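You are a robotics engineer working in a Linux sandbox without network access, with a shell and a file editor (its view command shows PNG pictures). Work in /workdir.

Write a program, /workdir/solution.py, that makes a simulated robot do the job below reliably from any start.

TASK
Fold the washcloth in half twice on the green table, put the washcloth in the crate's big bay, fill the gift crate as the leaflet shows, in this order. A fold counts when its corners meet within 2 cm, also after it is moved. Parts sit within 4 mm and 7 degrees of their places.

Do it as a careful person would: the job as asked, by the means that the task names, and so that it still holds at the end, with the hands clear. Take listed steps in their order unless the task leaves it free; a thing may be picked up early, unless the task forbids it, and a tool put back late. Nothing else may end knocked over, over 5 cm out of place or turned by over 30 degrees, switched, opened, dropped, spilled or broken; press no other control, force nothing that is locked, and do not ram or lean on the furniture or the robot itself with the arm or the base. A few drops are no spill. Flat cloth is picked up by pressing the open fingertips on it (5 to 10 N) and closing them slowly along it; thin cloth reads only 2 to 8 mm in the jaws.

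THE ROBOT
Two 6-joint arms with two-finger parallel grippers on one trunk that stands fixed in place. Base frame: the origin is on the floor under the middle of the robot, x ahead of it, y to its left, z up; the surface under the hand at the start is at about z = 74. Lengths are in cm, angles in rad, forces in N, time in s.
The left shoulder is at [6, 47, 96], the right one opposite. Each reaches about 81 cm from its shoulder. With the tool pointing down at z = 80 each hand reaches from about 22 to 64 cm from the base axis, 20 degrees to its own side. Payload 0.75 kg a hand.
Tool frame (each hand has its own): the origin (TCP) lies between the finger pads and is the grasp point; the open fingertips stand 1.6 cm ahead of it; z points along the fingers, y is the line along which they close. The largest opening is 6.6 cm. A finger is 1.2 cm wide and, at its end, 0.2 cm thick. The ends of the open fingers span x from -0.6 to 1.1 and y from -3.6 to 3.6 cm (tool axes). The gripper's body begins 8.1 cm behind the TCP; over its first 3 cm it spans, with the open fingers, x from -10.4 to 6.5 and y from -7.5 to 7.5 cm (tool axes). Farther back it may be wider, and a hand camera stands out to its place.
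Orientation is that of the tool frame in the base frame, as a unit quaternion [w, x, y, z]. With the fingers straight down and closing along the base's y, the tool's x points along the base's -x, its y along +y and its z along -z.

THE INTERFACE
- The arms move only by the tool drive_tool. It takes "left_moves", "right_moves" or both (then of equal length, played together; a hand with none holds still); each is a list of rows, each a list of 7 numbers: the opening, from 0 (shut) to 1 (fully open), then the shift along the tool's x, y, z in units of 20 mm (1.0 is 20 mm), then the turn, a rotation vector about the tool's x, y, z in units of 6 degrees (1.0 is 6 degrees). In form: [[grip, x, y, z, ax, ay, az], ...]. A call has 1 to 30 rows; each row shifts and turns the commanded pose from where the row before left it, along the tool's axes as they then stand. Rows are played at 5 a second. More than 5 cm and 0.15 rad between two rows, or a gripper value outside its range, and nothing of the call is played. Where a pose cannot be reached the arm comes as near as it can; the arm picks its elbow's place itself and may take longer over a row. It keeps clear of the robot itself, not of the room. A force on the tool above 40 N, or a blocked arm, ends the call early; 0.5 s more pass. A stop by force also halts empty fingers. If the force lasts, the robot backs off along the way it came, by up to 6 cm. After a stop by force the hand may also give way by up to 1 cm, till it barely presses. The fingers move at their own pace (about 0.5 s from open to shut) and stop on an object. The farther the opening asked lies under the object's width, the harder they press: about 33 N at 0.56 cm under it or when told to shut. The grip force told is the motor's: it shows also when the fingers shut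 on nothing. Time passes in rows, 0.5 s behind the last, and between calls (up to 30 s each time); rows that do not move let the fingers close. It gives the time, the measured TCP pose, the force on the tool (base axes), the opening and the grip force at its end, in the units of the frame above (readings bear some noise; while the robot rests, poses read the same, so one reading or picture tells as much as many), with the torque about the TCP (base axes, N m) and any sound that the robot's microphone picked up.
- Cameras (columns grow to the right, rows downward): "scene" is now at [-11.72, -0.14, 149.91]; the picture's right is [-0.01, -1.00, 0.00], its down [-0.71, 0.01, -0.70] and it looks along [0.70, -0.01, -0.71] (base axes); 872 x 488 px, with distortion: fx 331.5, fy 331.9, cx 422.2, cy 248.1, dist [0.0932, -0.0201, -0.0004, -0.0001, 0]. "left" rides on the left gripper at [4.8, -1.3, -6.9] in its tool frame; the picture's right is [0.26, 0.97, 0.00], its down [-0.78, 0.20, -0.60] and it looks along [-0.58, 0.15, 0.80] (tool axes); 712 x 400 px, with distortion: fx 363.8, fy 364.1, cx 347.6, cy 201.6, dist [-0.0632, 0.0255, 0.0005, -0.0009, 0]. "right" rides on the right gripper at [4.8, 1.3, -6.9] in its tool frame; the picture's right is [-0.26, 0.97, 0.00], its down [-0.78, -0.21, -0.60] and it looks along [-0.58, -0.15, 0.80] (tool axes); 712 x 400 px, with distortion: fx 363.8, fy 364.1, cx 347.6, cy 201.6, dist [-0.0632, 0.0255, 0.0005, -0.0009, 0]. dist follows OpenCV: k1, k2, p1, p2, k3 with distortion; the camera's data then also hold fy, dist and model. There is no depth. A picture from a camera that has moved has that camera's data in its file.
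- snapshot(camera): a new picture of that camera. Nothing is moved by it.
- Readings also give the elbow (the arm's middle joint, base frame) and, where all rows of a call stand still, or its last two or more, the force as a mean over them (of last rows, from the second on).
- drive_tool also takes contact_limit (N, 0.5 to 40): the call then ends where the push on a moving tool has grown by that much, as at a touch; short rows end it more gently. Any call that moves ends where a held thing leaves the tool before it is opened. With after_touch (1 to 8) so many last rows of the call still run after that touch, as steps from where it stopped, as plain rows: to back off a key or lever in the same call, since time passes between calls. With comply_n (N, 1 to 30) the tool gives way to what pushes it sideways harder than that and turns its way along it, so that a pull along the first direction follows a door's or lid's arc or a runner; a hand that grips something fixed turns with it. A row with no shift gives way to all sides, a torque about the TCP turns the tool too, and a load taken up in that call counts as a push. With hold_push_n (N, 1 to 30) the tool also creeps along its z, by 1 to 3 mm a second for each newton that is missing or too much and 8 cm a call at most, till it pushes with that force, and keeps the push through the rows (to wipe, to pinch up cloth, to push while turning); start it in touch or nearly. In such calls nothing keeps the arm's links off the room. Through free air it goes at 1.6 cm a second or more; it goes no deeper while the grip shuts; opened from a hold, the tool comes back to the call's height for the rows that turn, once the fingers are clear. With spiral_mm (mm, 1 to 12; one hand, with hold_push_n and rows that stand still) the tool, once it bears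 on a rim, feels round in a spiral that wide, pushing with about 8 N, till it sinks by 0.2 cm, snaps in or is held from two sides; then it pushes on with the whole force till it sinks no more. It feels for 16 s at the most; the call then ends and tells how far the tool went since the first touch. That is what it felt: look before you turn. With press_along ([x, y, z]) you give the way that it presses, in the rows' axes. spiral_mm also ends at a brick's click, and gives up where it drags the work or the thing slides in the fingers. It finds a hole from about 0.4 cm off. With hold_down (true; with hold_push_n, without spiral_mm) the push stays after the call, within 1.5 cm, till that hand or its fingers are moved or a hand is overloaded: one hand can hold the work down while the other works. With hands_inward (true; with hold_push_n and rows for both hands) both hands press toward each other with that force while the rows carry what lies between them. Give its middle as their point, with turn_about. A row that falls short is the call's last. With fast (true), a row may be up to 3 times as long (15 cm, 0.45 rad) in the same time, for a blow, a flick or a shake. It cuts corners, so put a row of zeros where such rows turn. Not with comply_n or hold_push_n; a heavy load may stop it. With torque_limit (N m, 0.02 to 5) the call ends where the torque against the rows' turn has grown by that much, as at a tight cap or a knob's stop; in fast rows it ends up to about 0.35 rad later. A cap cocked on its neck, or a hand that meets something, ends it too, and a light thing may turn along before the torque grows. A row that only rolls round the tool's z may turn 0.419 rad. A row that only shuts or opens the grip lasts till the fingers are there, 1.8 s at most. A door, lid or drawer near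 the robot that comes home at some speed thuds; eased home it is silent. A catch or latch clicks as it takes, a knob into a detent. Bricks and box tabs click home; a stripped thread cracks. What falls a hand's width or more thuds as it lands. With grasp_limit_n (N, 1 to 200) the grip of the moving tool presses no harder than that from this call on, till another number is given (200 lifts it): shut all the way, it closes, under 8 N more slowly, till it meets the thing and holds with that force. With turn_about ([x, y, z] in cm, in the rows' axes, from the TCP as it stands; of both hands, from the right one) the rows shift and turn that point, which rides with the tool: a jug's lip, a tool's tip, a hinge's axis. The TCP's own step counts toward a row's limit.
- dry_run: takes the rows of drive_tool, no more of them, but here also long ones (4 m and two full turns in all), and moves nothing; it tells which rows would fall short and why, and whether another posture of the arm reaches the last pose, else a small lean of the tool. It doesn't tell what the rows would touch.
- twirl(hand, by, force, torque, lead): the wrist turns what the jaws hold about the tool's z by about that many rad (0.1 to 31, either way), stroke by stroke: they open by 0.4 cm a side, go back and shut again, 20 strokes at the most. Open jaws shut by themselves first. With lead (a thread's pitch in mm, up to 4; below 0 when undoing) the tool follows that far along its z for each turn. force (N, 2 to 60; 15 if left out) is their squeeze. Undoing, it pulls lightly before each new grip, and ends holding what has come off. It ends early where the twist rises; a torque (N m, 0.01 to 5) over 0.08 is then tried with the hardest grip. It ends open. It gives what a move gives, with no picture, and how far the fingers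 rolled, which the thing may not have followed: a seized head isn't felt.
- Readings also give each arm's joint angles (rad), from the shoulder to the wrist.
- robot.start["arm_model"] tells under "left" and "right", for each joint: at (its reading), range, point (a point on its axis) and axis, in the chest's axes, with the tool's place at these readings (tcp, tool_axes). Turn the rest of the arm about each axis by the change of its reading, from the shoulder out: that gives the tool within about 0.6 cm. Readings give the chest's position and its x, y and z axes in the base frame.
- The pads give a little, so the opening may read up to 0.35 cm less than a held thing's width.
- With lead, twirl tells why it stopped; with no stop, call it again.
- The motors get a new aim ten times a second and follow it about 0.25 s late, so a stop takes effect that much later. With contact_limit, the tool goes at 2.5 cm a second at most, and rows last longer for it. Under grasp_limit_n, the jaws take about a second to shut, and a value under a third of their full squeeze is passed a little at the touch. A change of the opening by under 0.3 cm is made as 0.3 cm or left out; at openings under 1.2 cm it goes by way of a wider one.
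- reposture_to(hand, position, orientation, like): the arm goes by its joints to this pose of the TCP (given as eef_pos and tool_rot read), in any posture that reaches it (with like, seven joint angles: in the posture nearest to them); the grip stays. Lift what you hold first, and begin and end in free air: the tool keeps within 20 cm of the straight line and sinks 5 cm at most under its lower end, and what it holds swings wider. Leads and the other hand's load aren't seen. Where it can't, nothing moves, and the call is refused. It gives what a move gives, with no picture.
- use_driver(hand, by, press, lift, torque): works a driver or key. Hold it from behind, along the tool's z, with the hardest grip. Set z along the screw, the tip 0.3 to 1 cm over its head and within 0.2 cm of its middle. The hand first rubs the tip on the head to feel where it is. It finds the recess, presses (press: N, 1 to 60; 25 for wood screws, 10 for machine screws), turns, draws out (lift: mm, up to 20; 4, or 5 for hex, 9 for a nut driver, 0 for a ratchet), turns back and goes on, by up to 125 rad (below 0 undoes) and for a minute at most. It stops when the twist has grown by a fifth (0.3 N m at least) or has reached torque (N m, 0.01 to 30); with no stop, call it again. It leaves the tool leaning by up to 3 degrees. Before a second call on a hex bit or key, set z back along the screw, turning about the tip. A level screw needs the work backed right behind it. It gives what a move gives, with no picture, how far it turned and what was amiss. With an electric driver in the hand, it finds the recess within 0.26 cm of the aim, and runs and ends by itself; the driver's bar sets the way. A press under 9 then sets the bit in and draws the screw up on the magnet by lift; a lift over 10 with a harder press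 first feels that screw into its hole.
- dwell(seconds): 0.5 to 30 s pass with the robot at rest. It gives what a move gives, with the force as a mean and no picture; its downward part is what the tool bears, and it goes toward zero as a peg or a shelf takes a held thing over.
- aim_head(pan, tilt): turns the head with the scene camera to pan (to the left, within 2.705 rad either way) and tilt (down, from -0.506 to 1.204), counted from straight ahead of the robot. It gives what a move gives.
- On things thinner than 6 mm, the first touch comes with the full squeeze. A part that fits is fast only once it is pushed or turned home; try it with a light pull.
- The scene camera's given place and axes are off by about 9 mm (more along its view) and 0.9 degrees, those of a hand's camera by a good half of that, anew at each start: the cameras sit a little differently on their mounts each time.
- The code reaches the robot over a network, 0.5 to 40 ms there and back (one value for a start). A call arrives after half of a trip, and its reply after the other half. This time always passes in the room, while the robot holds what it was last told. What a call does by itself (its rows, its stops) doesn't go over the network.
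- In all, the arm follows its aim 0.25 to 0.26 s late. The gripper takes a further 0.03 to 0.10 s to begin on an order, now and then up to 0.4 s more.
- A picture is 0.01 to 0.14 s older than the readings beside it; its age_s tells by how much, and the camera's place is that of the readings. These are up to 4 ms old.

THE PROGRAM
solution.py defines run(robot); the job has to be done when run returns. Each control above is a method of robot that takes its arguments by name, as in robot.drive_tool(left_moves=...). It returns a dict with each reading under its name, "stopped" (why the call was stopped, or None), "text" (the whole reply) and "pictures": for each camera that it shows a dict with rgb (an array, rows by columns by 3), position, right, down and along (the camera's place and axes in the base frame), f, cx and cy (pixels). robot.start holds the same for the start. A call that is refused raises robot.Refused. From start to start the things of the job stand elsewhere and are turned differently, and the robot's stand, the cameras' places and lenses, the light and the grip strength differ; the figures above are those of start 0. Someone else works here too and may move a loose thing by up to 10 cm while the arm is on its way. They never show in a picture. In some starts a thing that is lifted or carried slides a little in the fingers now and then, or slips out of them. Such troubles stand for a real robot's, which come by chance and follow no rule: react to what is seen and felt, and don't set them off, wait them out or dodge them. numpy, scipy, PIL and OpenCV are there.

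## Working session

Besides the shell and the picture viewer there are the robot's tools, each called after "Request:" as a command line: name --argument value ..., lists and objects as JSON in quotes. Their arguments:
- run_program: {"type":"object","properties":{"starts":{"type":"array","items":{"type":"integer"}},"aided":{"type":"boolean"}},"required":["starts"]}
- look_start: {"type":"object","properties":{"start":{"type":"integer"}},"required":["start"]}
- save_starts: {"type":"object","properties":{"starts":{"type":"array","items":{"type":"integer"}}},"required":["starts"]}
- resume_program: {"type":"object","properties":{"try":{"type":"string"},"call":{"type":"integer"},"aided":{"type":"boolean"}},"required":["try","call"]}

Start 0 reads:
time: 0.0
left_eef_pos: [28.31, 5.5, 104.09]
left_tool_rot: [-0.004, 0.001, 1.0, 0.007]
left_wrist_force: [-0.5, -0.3, -0.2]
left_torque: [-0.05, 0.0, 0.01]
left_grip_width: 6.6
left_grip_force: 0.1
left_joint angles: [1.077, 0.419, 0.0, 1.051, 0.0, 1.689, 1.073]
left_elbow: [14.3, 31.48, 121.0]
right_eef_pos: [28.82, -75.01, 97.09]
right_tool_rot: [-0.01, 0.002, 1.0, 0.011]
right_wrist_force: [-0.1, -0.6, -0.2]
right_torque: [0.02, -0.01, -0.01]
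right_grip_width: 6.6
right_grip_force: 0.1
right_joint angles: [-0.888, 0.066, 0.0, 1.792, -0.002, 1.312, -0.883]
right_elbow: [10.99, -53.1, 125.49]
chest position: [0.01, -0.01, 96.01]
chest axes: [[1.0, 0.0004, 0.0], [-0.0004, 1.0, 0.0], [0.0, 0.0, 1.0]]
head pan, tilt: [-0.016, 0.796]
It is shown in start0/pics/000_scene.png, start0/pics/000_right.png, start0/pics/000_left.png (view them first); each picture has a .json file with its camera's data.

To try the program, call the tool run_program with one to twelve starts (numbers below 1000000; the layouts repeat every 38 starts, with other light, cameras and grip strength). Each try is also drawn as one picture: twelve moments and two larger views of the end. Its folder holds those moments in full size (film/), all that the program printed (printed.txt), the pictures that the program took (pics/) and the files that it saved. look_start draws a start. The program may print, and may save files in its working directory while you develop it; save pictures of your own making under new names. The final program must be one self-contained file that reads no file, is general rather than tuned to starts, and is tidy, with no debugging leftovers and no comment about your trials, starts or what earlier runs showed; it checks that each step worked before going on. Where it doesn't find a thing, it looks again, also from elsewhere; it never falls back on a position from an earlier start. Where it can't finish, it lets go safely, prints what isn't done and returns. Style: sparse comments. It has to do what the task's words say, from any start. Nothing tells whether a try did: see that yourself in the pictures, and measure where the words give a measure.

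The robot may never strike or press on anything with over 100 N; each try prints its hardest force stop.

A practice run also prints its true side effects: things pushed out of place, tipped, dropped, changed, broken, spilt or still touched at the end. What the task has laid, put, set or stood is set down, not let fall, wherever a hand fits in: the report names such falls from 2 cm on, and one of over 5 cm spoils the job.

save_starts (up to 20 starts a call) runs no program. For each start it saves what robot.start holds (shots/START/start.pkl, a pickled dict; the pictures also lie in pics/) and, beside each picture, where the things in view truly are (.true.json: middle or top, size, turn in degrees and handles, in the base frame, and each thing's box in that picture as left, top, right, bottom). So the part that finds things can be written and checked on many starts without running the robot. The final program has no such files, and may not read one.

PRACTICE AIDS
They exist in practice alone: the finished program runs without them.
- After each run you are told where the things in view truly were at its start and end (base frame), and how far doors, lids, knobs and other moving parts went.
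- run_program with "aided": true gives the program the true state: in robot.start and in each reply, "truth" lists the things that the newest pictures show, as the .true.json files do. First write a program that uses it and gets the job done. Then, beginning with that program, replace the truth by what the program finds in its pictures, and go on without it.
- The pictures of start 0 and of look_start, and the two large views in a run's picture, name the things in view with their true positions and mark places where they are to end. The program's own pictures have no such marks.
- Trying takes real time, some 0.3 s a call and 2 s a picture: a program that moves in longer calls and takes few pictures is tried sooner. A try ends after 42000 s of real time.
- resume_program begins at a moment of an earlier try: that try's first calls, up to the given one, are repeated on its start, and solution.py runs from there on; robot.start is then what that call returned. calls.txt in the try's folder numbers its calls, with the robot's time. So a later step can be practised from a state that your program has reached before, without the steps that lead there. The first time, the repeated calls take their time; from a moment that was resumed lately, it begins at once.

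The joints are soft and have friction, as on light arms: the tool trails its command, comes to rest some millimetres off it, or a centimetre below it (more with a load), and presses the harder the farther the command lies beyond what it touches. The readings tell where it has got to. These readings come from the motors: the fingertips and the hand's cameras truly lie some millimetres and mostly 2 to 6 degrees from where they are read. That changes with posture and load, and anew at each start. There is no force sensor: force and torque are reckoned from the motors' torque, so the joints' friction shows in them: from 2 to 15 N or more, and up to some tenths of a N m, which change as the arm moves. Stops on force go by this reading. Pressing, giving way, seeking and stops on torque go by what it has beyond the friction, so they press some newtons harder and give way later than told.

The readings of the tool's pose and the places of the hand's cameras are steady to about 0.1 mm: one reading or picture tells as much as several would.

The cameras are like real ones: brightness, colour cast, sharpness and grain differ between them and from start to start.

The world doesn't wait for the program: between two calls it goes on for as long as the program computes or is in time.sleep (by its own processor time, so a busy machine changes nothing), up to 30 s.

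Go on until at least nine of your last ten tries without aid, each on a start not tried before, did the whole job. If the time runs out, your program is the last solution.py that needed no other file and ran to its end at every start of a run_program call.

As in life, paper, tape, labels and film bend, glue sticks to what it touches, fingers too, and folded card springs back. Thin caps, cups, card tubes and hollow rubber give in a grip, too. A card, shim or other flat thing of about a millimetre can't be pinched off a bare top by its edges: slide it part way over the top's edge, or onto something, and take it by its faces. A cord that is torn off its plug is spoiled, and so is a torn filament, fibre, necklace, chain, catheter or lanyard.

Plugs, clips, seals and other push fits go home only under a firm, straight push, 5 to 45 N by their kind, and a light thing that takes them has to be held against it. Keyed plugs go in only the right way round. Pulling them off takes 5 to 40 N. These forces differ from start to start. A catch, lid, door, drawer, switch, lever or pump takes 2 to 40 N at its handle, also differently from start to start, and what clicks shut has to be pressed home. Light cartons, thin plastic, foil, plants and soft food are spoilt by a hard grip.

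```bash
cd /workdir; ls -laR . | head -50; cat start0/pics/*.json; nproc; free -g; python3 -c "import numpy, scipy, cv2, PIL; print(numpy.__version__, scipy.__version__, cv2.__version__, PIL.__version__)"; python3 --version; pip list 2>/dev/null
```

```text
.:
total 16
drwxr-xr-x  4 agent agent 4096 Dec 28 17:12 .
drwxr-xr-x 22 root  root  4096 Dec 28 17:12 ..
drwxr-xr-x  2 agent agent 4096 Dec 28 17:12 pics
drwxr-xr-x  3 agent agent 4096 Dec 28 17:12 start0

./pics:
total 8
drwxr-xr-x 2 agent agent 4096 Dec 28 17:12 .
drwxr-xr-x 4 agent agent 4096 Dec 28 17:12 ..

./start0:
total 12
drwxr-xr-x 3 agent agent 4096 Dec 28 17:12 .
drwxr-xr-x 4 agent agent 4096 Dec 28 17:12 ..
drwxr-xr-x 2 agent agent 4096 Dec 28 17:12 pics

./start0/pics:
total 1316
drwxr-xr-x 2 agent agent   4096 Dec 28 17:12 .
drwxr-xr-x 3 agent agent   4096 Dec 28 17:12 ..
-rw-r--r-- 1 agent agent    273 Jan  1  1970 000_left.json
-rw-r--r-- 1 agent agent 396097 Jan  1  1970 000_left.png
-rw-r--r-- 1 agent agent    277 Jan  1  1970 000_right.json
-rw-r--r-- 1 agent agent 355032 Jan  1  1970 000_right.png
-rw-r--r-- 1 agent agent    278 Jan  1  1970 000_scene.json
-rw-r--r-- 1 agent agent 570947 Jan  1  1970 000_scene.png
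{"position": [23.69, 4.12, 111.12], "right": [-0.2531, 0.9673, 0.0157], "down": [0.7806, 0.1946, 0.594], "along": [0.5715, 0.1626, -0.8043], "f": 363.8, "cx": 347.6, "cy": 201.6, "fy": 364.1, "dist": [-0.0632, 0.0255, 0.0005, -0.0009, 0], "model": "radial", "age_s": 0.102}{"position": [24.14, -73.88, 104.24], "right": [0.2602, 0.9654, 0.0158], "down": [0.7858, -0.2214, 0.5775], "along": [0.5611, -0.1378, -0.8162], "f": 363.8, "cx": 347.6, "cy": 201.6, "fy": 364.1, "dist": [-0.0632, 0.0255, 0.0005, -0.0009, 0], "model": "radial", "age_s": 0.111}{"position": [-11.72, -0.14, 149.91], "right": [-0.0146, -0.9999, 0.0], "down": [-0.7143, 0.0104, -0.6998], "along": [0.6997, -0.0102, -0.7144], "f": 331.5, "cx": 422.2, "cy": 248.1, "fy": 331.9, "dist": [0.0932, -0.0201, -0.0004, -0.0001, 0], "model": "radial", "age_s": 0.122}2
               total        used        free      shared  buff/cache   available
Mem:               3           0           3           0           0           3
Swap:              0           0           0
2.3.5 1.16.1 4.12.0 12.3.0
Python 3.13.15
```

View /workdir/start0/pics/000_scene.png

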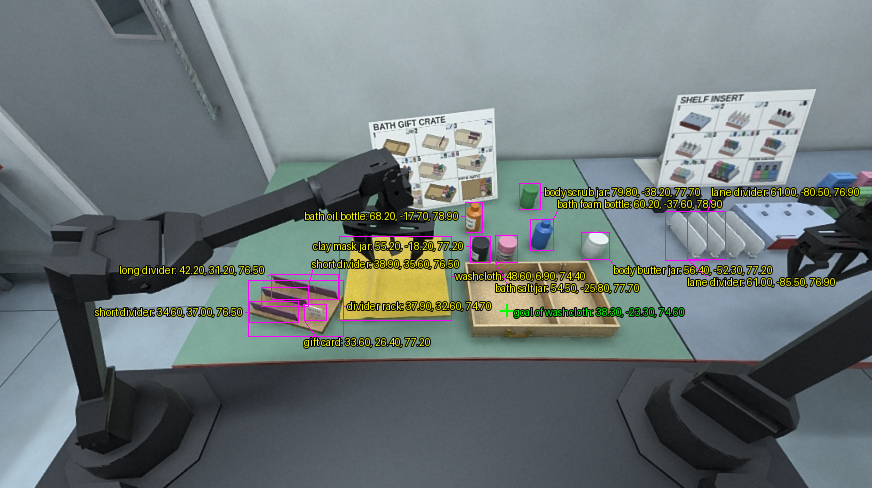

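View /workdir/start0/pics/000_right.png

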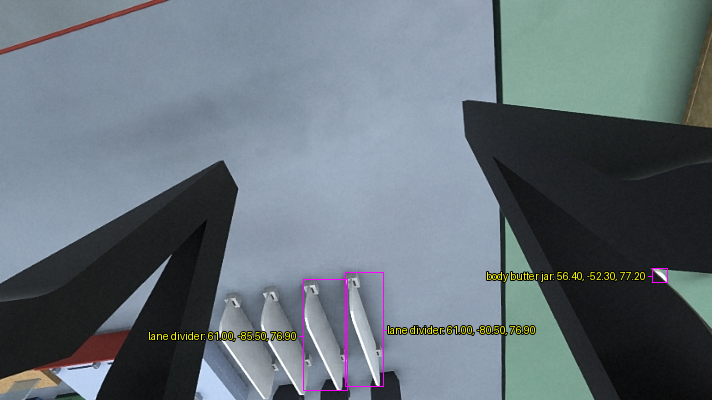

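View /workdir/start0/pics/000_left.png

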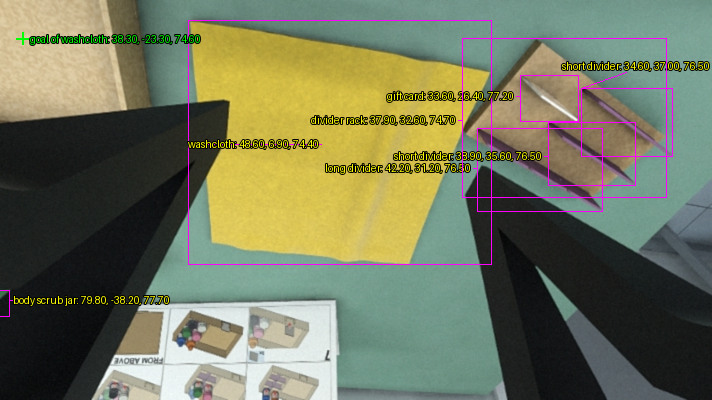

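Request:
save_starts --starts '[0,1,2,3,4,5,6,7,8,9,10,11,12,13,14,15,16,17,18,19]'

```text
shots/0: start.pkl, pics/000_scene.true.json, pics/000_right.true.json, pics/000_left.true.json
shots/1: start.pkl, pics/000_scene.true.json, pics/000_right.true.json, pics/000_left.true.json
shots/2: start.pkl, pics/000_scene.true.json, pics/000_right.true.json, pics/000_left.true.json
shots/3: start.pkl, pics/000_scene.true.json, pics/000_right.true.json, pics/000_left.true.json
shots/4: start.pkl, pics/000_scene.true.json, pics/000_right.true.json, pics/000_left.true.json
shots/5: start.pkl, pics/000_scene.true.json, pics/000_right.true.json, pics/000_left.true.json
shots/6: start.pkl, pics/000_scene.true.json, pics/000_right.true.json, pics/000_left.true.json
shots/7: start.pkl, pics/000_scene.true.json, pics/000_right.true.json, pics/000_left.true.json
shots/8: start.pkl, pics/000_scene.true.json, pics/000_right.true.json, pics/000_left.true.json
shots/9: start.pkl, pics/000_scene.true.json, pics/000_right.true.json, pics/000_left.true.json
shots/10: start.pkl, pics/000_scene.true.json, pics/000_right.true.json, pics/000_left.true.json
shots/11: start.pkl, pics/000_scene.true.json, pics/000_right.true.json, pics/000_left.true.json
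shots/12: start.pkl, pics/000_scene.true.json, pics/000_right.true.json, pics/000_left.true.json
shots/13: start.pkl, pics/000_scene.true.json, pics/000_right.true.json, pics/000_left.true.json
shots/14: start.pkl, pics/000_scene.true.json, pics/000_right.true.json, pics/000_left.true.json
shots/15: start.pkl, pics/000_scene.true.json, pics/000_right.true.json, pics/000_left.true.json
shots/16: start.pkl, pics/000_scene.true.json, pics/000_right.true.json, pics/000_left.true.json
shots/17: start.pkl, pics/000_scene.true.json, pics/000_right.true.json, pics/000_left.true.json
shots/18: start.pkl, pics/000_scene.true.json, pics/000_right.true.json, pics/000_left.true.json
shots/19: start.pkl, pics/000_scene.true.json, pics/000_right.true.json, pics/000_left.true.json
```

Request:
look_start --start 1

```text
time: 0.0
left_eef_pos: [34.5, 7.13, 102.55]
left_tool_rot: [-0.003, 0.003, 1.0, 0.006]
left_wrist_force: [0.6, 0.0, -1.3]
left_torque: [0.04, -0.04, -0.03]
left_grip_width: 6.59
left_grip_force: 0.0
left_joint angles: [0.951, 0.494, 0.0, 0.979, -0.002, 1.684, 0.946]
left_elbow: [17.3, 31.21, 119.59]
right_eef_pos: [29.85, -74.22, 100.81]
right_tool_rot: [-0.009, 0.002, 1.0, 0.01]
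right_wrist_force: [0.2, -0.3, 0.4]
right_torque: [-0.02, 0.01, 0.0]
right_grip_width: 6.59
right_grip_force: 0.1
right_joint angles: [-0.85, 0.04, 0.0, 1.696, -0.002, 1.433, -0.846]
right_elbow: [10.72, -52.39, 125.7]
chest position: [0.0, 0.03, 96.0]
chest axes: [[1.0, 0.0, 0.0], [0.0, 1.0, 0.0], [0.0, 0.0, 1.0]]
head pan, tilt: [-0.03, 0.742]
pictures: runs/002_start1/pics/000_scene.png, runs/002_start1/pics/000_right.png, runs/002_start1/pics/000_left.png
```

Request:
save_starts --starts '[20,21,22,23,24,25,26,27,28,29,30,31,32,33,34,35,36,37,38,39]'

```text
shots/20: start.pkl, pics/000_scene.true.json, pics/000_right.true.json, pics/000_left.true.json
shots/21: start.pkl, pics/000_scene.true.json, pics/000_right.true.json, pics/000_left.true.json
shots/22: start.pkl, pics/000_scene.true.json, pics/000_right.true.json, pics/000_left.true.json
shots/23: start.pkl, pics/000_scene.true.json, pics/000_right.true.json, pics/000_left.true.json
shots/24: start.pkl, pics/000_scene.true.json, pics/000_right.true.json, pics/000_left.true.json
shots/25: start.pkl, pics/000_scene.true.json, pics/000_right.true.json, pics/000_left.true.json
shots/26: start.pkl, pics/000_scene.true.json, pics/000_right.true.json, pics/000_left.true.json
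shots/27: start.pkl, pics/000_scene.true.json, pics/000_right.true.json, pics/000_left.true.json
shots/28: start.pkl, pics/000_scene.true.json, pics/000_right.true.json, pics/000_left.true.json
shots/29: start.pkl, pics/000_scene.true.json, pics/000_right.true.json, pics/000_left.true.json
shots/30: start.pkl, pics/000_scene.true.json, pics/000_right.true.json, pics/000_left.true.json
shots/31: start.pkl, pics/000_scene.true.json, pics/000_right.true.json, pics/000_left.true.json
shots/32: start.pkl, pics/000_scene.true.json, pics/000_right.true.json, pics/000_left.true.json
shots/33: start.pkl, pics/000_scene.true.json, pics/000_right.true.json, pics/000_left.true.json
shots/34: start.pkl, pics/000_scene.true.json, pics/000_right.true.json, pics/000_left.true.json
shots/35: start.pkl, pics/000_scene.true.json, pics/000_right.true.json, pics/000_left.true.json
shots/36: start.pkl, pics/000_scene.true.json, pics/000_right.true.json, pics/000_left.true.json
shots/37: start.pkl, pics/000_scene.true.json, pics/000_right.true.json, pics/000_left.true.json
shots/38: start.pkl, pics/000_scene.true.json, pics/000_right.true.json, pics/000_left.true.json
shots/39: start.pkl, pics/000_scene.true.json, pics/000_right.true.json, pics/000_left.true.json
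```

```bash
cd /workdir; ls shots/0 shots/0/pics; cat shots/0/pics/000_scene.true.json; echo; cat shots/0/pics/000_left.true.json; python3 -c "
import pickle
d=pickle.load(open('shots/0/start.pkl','rb'))
for k,v in d.items():
    if k!='pictures': print(k,':',v)
for k,v in d['pictures'].items():
    print(k,{a:b for a,b in v.items() if a!='rgb'})
"
```

```text
shots/0:
pics
start.pkl

shots/0/pics:
000_left.json
000_left.png
000_left.true.json
000_right.json
000_right.png
000_right.true.json
000_scene.json
000_scene.png
000_scene.true.json
{"time_s": 0.0, "things": [{"name": "washcloth", "centre": [48.6, 6.9, 74.4], "corners": [[33.4, 21.1, 74.3], [34.1, -8.1, 74.3], [63.3, -7.2, 74.4], [63.1, 21.8, 74.3]], "top_z": 75.8, "own_corners": [[33.4, 21.1, 74.3], [34.1, -8.1, 74.3], [63.3, -7.2, 74.4], [63.1, 21.8, 74.3]], "lies_open": 0.98, "box": [339, 236, 451, 320]}, {"name": "green table", "top": [65.5, -3.0, 74.0], "size": [118.0, 84.0], "yaw": -90.0}, {"name": "crate's big bay", "top": [38.3, -23.3, 74.6], "size": [19.6, 19.2], "yaw": -90.0}, {"name": "long divider", "centre": [42.2, 31.2, 76.5], "size": [19.0, 0.3, 4.2], "yaw": -108.0, "tilt": 0, "foot_top_z": [74.4, 78.6], "box": [271, 274, 338, 299]}, {"name": "short divider", "centre": [38.9, 35.6, 76.5], "size": [12.6, 0.3, 4.2], "yaw": -108.0, "tilt": 0, "foot_top_z": [74.4, 78.6], "box": [261, 287, 308, 306]}, {"name": "short divider", "centre": [34.6, 37.0, 76.5], "size": [12.6, 0.3, 4.2], "yaw": -108.0, "tilt": 0, "foot_top_z": [74.4, 78.6], "box": [249, 301, 298, 322]}, {"name": "gift card", "centre": [33.6, 26.4, 77.2], "size": [5.0, 0.2, 5.6], "yaw": -108.0, "tilt": 0, "foot_top_z": [74.4, 80.0], "box": [304, 304, 326, 320]}, {"name": "bath oil bottle", "centre": [68.2, -17.7, 78.9], "size": [5.0, 5.0, 9.8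], "yaw": -158.0, "tilt": 0, "foot_top_z": [74.0, 83.8], "box": [465, 202, 482, 232]}, {"name": "bath foam bottle", "centre": [60.2, -37.6, 78.9], "size": [5.0, 5.0, 9.8], "yaw": 52.0, "tilt": 0, "foot_top_z": [74.0, 83.8], "box": [530, 219, 553, 250]}, {"name": "bath salt jar", "centre": [54.5, -25.8, 77.7], "size": [5.2, 5.2, 7.4], "yaw": -105.0, "tilt": 0, "foot_top_z": [74.0, 81.4], "box": [495, 235, 517, 262]}, {"name": "body scrub jar", "centre": [79.8, -38.2, 77.7], "size": [5.2, 5.2, 7.4], "yaw": 30.0, "tilt": 0, "foot_top_z": [74.0, 81.4], "box": [519, 183, 540, 209]}, {"name": "body butter jar", "centre": [56.4, -52.3, 77.2], "size": [5.2, 5.2, 6.4], "yaw": 41.0, "tilt": 0, "foot_top_z": [74.0, 80.4], "box": [581, 232, 609, 259]}, {"name": "clay mask jar", "centre": [55.2, -18.2, 77.2], "size": [5.2, 5.2, 6.4], "yaw": -180.0, "tilt": 0, "foot_top_z": [74.0, 80.4], "box": [470, 236, 490, 262]}, {"name": "lane divider", "centre": [61.0, -80.5, 76.9], "size": [1.4, 15.4, 5.8], "yaw": -90.0, "tilt": 0, "foot_top_z": [74.0, 79.8], "box": [665, 211, 707, 260]}, {"name": "lane divider", "centre": [61.0, -85.5, 76.9], "size": [1.4, 15.4, 5.8], "yaw": -90.0, "tilt": 0, "foot_top_z": [74.0, 79.8], "box": [687, 211, 725, 259]}, {"name": "divider rack", "centre": [37.9, 32.6, 74.7], "size": [20.8, 11.2, 1.4], "yaw": -108.0, "tilt": 0, "foot_top_z": [74.0, 75.4], "box": [248, 280, 343, 336]}]}
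{"time_s": 0.0, "things": [{"name": "washcloth", "centre": [48.6, 6.9, 74.4], "corners": [[33.4, 21.1, 74.3], [34.1, -8.1, 74.3], [63.3, -7.2, 74.4], [63.1, 21.8, 74.3]], "top_z": 75.8, "own_corners": [[33.4, 21.1, 74.3], [34.1, -8.1, 74.3], [63.3, -7.2, 74.4], [63.1, 21.8, 74.3]], "lies_open": 0.98, "box": [188, 20, 491, 264]}, {"name": "green table", "top": [65.5, -3.0, 74.0], "size": [118.0, 84.0], "yaw": -90.0}, {"name": "crate's big bay", "top": [38.3, -23.3, 74.6], "size": [19.6, 19.2], "yaw": -90.0}, {"name": "long divider", "centre": [42.2, 31.2, 76.5], "size": [19.0, 0.3, 4.2], "yaw": -108.0, "tilt": 0, "foot_top_z": [74.4, 78.6], "box": [477, 128, 602, 211]}, {"name": "short divider", "centre": [38.9, 35.6, 76.5], "size": [12.6, 0.3, 4.2], "yaw": -108.0, "tilt": 0, "foot_top_z": [74.4, 78.6], "box": [548, 122, 635, 185]}, {"name": "short divider", "centre": [34.6, 37.0, 76.5], "size": [12.6, 0.3, 4.2], "yaw": -108.0, "tilt": 0, "foot_top_z": [74.4, 78.6], "box": [581, 88, 672, 156]}, {"name": "gift card", "centre": [33.6, 26.4, 77.2], "size": [5.0, 0.2, 5.6], "yaw": -108.0, "tilt": 0, "foot_top_z": [74.4, 80.0], "box": [520, 75, 578, 121]}, {"name": "bath oil bottle", "centre": [68.2, -17.7, 78.9], "size": [5.0, 5.0, 9.8], "yaw": -158.0, "tilt": 0, "foot_top_z": [74.0, 83.8]}, {"name": "bath foam bottle", "centre": [60.2, -37.6, 78.9], "size": [5.0, 5.0, 9.8], "yaw": 52.0, "tilt": 0, "foot_top_z": [74.0, 83.8]}, {"name": "bath salt jar", "centre": [54.5, -25.8, 77.7], "size": [5.2, 5.2, 7.4], "yaw": -105.0, "tilt": 0, "foot_top_z": [74.0, 81.4]}, {"name": "body scrub jar", "centre": [79.8, -38.2, 77.7], "size": [5.2, 5.2, 7.4], "yaw": 30.0, "tilt": 0, "foot_top_z": [74.0, 81.4], "box": [-21, 290, 9, 316]}, {"name": "body butter jar", "centre": [56.4, -52.3, 77.2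], "size": [5.2, 5.2, 6.4], "yaw": 41.0, "tilt": 0, "foot_top_z": [74.0, 80.4]}, {"name": "clay mask jar", "centre": [55.2, -18.2, 77.2], "size": [5.2, 5.2, 6.4], "yaw": -180.0, "tilt": 0, "foot_top_z": [74.0, 80.4]}, {"name": "lane divider", "centre": [61.0, -80.5, 76.9], "size": [1.4, 15.4, 5.8], "yaw": -90.0, "tilt": 0, "foot_top_z": [74.0, 79.8]}, {"name": "lane divider", "centre": [61.0, -85.5, 76.9], "size": [1.4, 15.4, 5.8], "yaw": -90.0, "tilt": 0, "foot_top_z": [74.0, 79.8]}, {"name": "divider rack", "centre": [37.9, 32.6, 74.7], "size": [20.8, 11.2, 1.4], "yaw": -108.0, "tilt": 0, "foot_top_z": [74.0, 75.4], "box": [462, 38, 666, 197]}]}stopped : None
text : time: 0.0
left_eef_pos: [28.31, 5.5, 104.09]
left_tool_rot: [-0.004, 0.001, 1.0, 0.007]
left_wrist_force: [-0.5, -0.3, -0.2]
left_torque: [-0.05, 0.0, 0.01]
left_grip_width: 6.6
left_grip_force: 0.1
left_joint angles: [1.077, 0.419, 0.0, 1.051, 0.0, 1.689, 1.073]
left_elbow: [14.3, 31.48, 121.0]
right_eef_pos: [28.82, -75.01, 97.09]
right_tool_rot: [-0.01, 0.002, 1.0, 0.011]
right_wrist_force: [-0.1, -0.6, -0.2]
right_torque: [0.02, -0.01, -0.01]
right_grip_width: 6.6
right_grip_force: 0.1
right_joint angles: [-0.888, 0.066, 0.0, 1.792, -0.002, 1.312, -0.883]
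right_elbow: [10.99, -53.1, 125.49]
chest position: [0.01, -0.01, 96.01]
chest axes: [[1.0, 0.0004, 0.0], [-0.0004, 1.0, 0.0], [0.0, 0.0, 1.0]]
head pan, tilt: [-0.016, 0.796]
time : 0.0
left_eef_pos : [28.31, 5.5, 104.09]
left_tool_rot : [-0.004, 0.001, 1.0, 0.007]
left_wrist_force : [-0.5, -0.3, -0.2]
left_torque : [-0.05, 0.0, 0.01]
left_grip_width : 6.6
left_grip_force : 0.1
left_joint angles : [1.077, 0.419, 0.0, 1.051, 0.0, 1.689, 1.073]
left_elbow : [14.3, 31.48, 121.0]
right_eef_pos : [28.82, -75.01, 97.09]
right_tool_rot : [-0.01, 0.002, 1.0, 0.011]
right_wrist_force : [-0.1, -0.6, -0.2]
right_torque : [0.02, -0.01, -0.01]
right_grip_width : 6.6
right_grip_force : 0.1
right_joint angles : [-0.888, 0.066, 0.0, 1.792, -0.002, 1.312, -0.883]
right_elbow : [10.99, -53.1, 125.49]
chest position : [0.01, -0.01, 96.01]
chest axes : [[1.0, 0.0004, 0.0], [-0.0004, 1.0, 0.0], [0.0, 0.0, 1.0]]
head pan, tilt : [-0.016, 0.796]
arm_model : {'left': {'at': [1.07739, 0.41836, 0.0, 1.04999, 0.0, 1.68965, 1.07373], 'range': [[-3.05433, 3.05433], [-1.81514, 1.22173], [0.0, 0.0], [0.03491, 3.10669], [-3.05433, 3.05433], [-1.8326, 2.19911], [-3.05433, 3.05433]], 'point': [[6.0, 47.0, -4.81], [6.0, 47.0, 0.0], [6.0, 47.0, 0.0], [14.35, 31.47, 24.99], [23.77, 13.95, 27.04], [28.48, 5.19, 28.06], [28.4, 5.34, 17.59]], 'axis': [[0.0, 0.0, -1.0], [0.8808, 0.4736, 0.0], [0.0, 0.0, 0.0], [0.8808, 0.4736, 0.0], [-0.4711, 0.8761, -0.1023], [0.8808, 0.4736, 0.0], [0.0078, -0.0144, 0.9999]], 'slides': [False, False, False, False, False, False, False], 'tcp': [28.33, 5.48, 8.09], 'tool_axes': [[-1.0, 0.0028, 0.007], [0.0029, 0.9999, 0.0144], [-0.007, 0.0144, -0.9999]]}, 'right': {'at': [-0.8875, 0.06562, 0.0, 1.79158, -0.0014, 1.31319, -0.88401], 'range': [[-3.05433, 3.05433], [-1.81514, 1.22173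], [0.0, 0.0], [0.03491, 3.10669], [-3.05433, 3.05433], [-1.8326, 2.19911], [-3.05433, 3.05433]], 'point': [[6.0, -47.0, -4.8], [6.0, -47.0, 0.0], [6.0, -47.0, 0.0], [10.99, -53.13, 29.54], [23.11, -68.01, 23.89], [29.16, -75.45, 21.07], [28.96, -75.23, 10.6]], 'axis': [[0.0, 0.0, 1.0], [0.7755, 0.6313, 0.0], [0.0, 0.0, 0.0], [0.7755, 0.6313, 0.0], [0.6056, -0.7439, -0.2825], [0.7753, 0.6316, -0.0014], [-0.0193, 0.0215, -0.9996]], 'slides': [False, False, False, False, False, False, False], 'tcp': [28.78, -75.02, 1.1], 'tool_axes': [[-0.9998, 0.0038, 0.0186], [0.0042, 0.9998, 0.0214], [-0.0185, 0.0215, -0.9996]]}}
scene {'position': array([-1.1720e+01, -1.4000e-01,  1.4991e+02]), 'right': array([-0.0146, -0.9999,  0.    ]), 'down': array([-0.7143,  0.0104, -0.6998]), 'along': array([ 0.6997, -0.0102, -0.7144]), 'f': 331.5, 'cx': 422.2, 'cy': 248.1, 'fy': 331.9, 'dist': array([ 0.0932, -0.0201, -0.0004, -0.0001,  0.    ]), 'model': 'radial', 'age_s': 0.122}
right {'position': array([ 24.14, -73.88, 104.24]), 'right': array([0.2602, 0.9654, 0.0158]), 'down': array([ 0.7858, -0.2214,  0.5775]), 'along': array([ 0.5611, -0.1378, -0.8162]), 'f': 363.8, 'cx': 347.6, 'cy': 201.6, 'fy': 364.1, 'dist': array([-0.0632,  0.0255,  0.0005, -0.0009,  0.    ]), 'model': 'radial', 'age_s': 0.111}
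left {'position': array([ 23.69,   4.12, 111.12]), 'right': array([-0.2531,  0.9673,  0.0157]), 'down': array([0.7806, 0.1946, 0.594 ]), 'along': array([ 0.5715,  0.1626, -0.8043]), 'f': 363.8, 'cx': 347.6, 'cy': 201.6, 'fy': 364.1, 'dist': array([-0.0632,  0.0255,  0.0005, -0.0009,  0.    ]), 'model': 'radial', 'age_s': 0.102}
```

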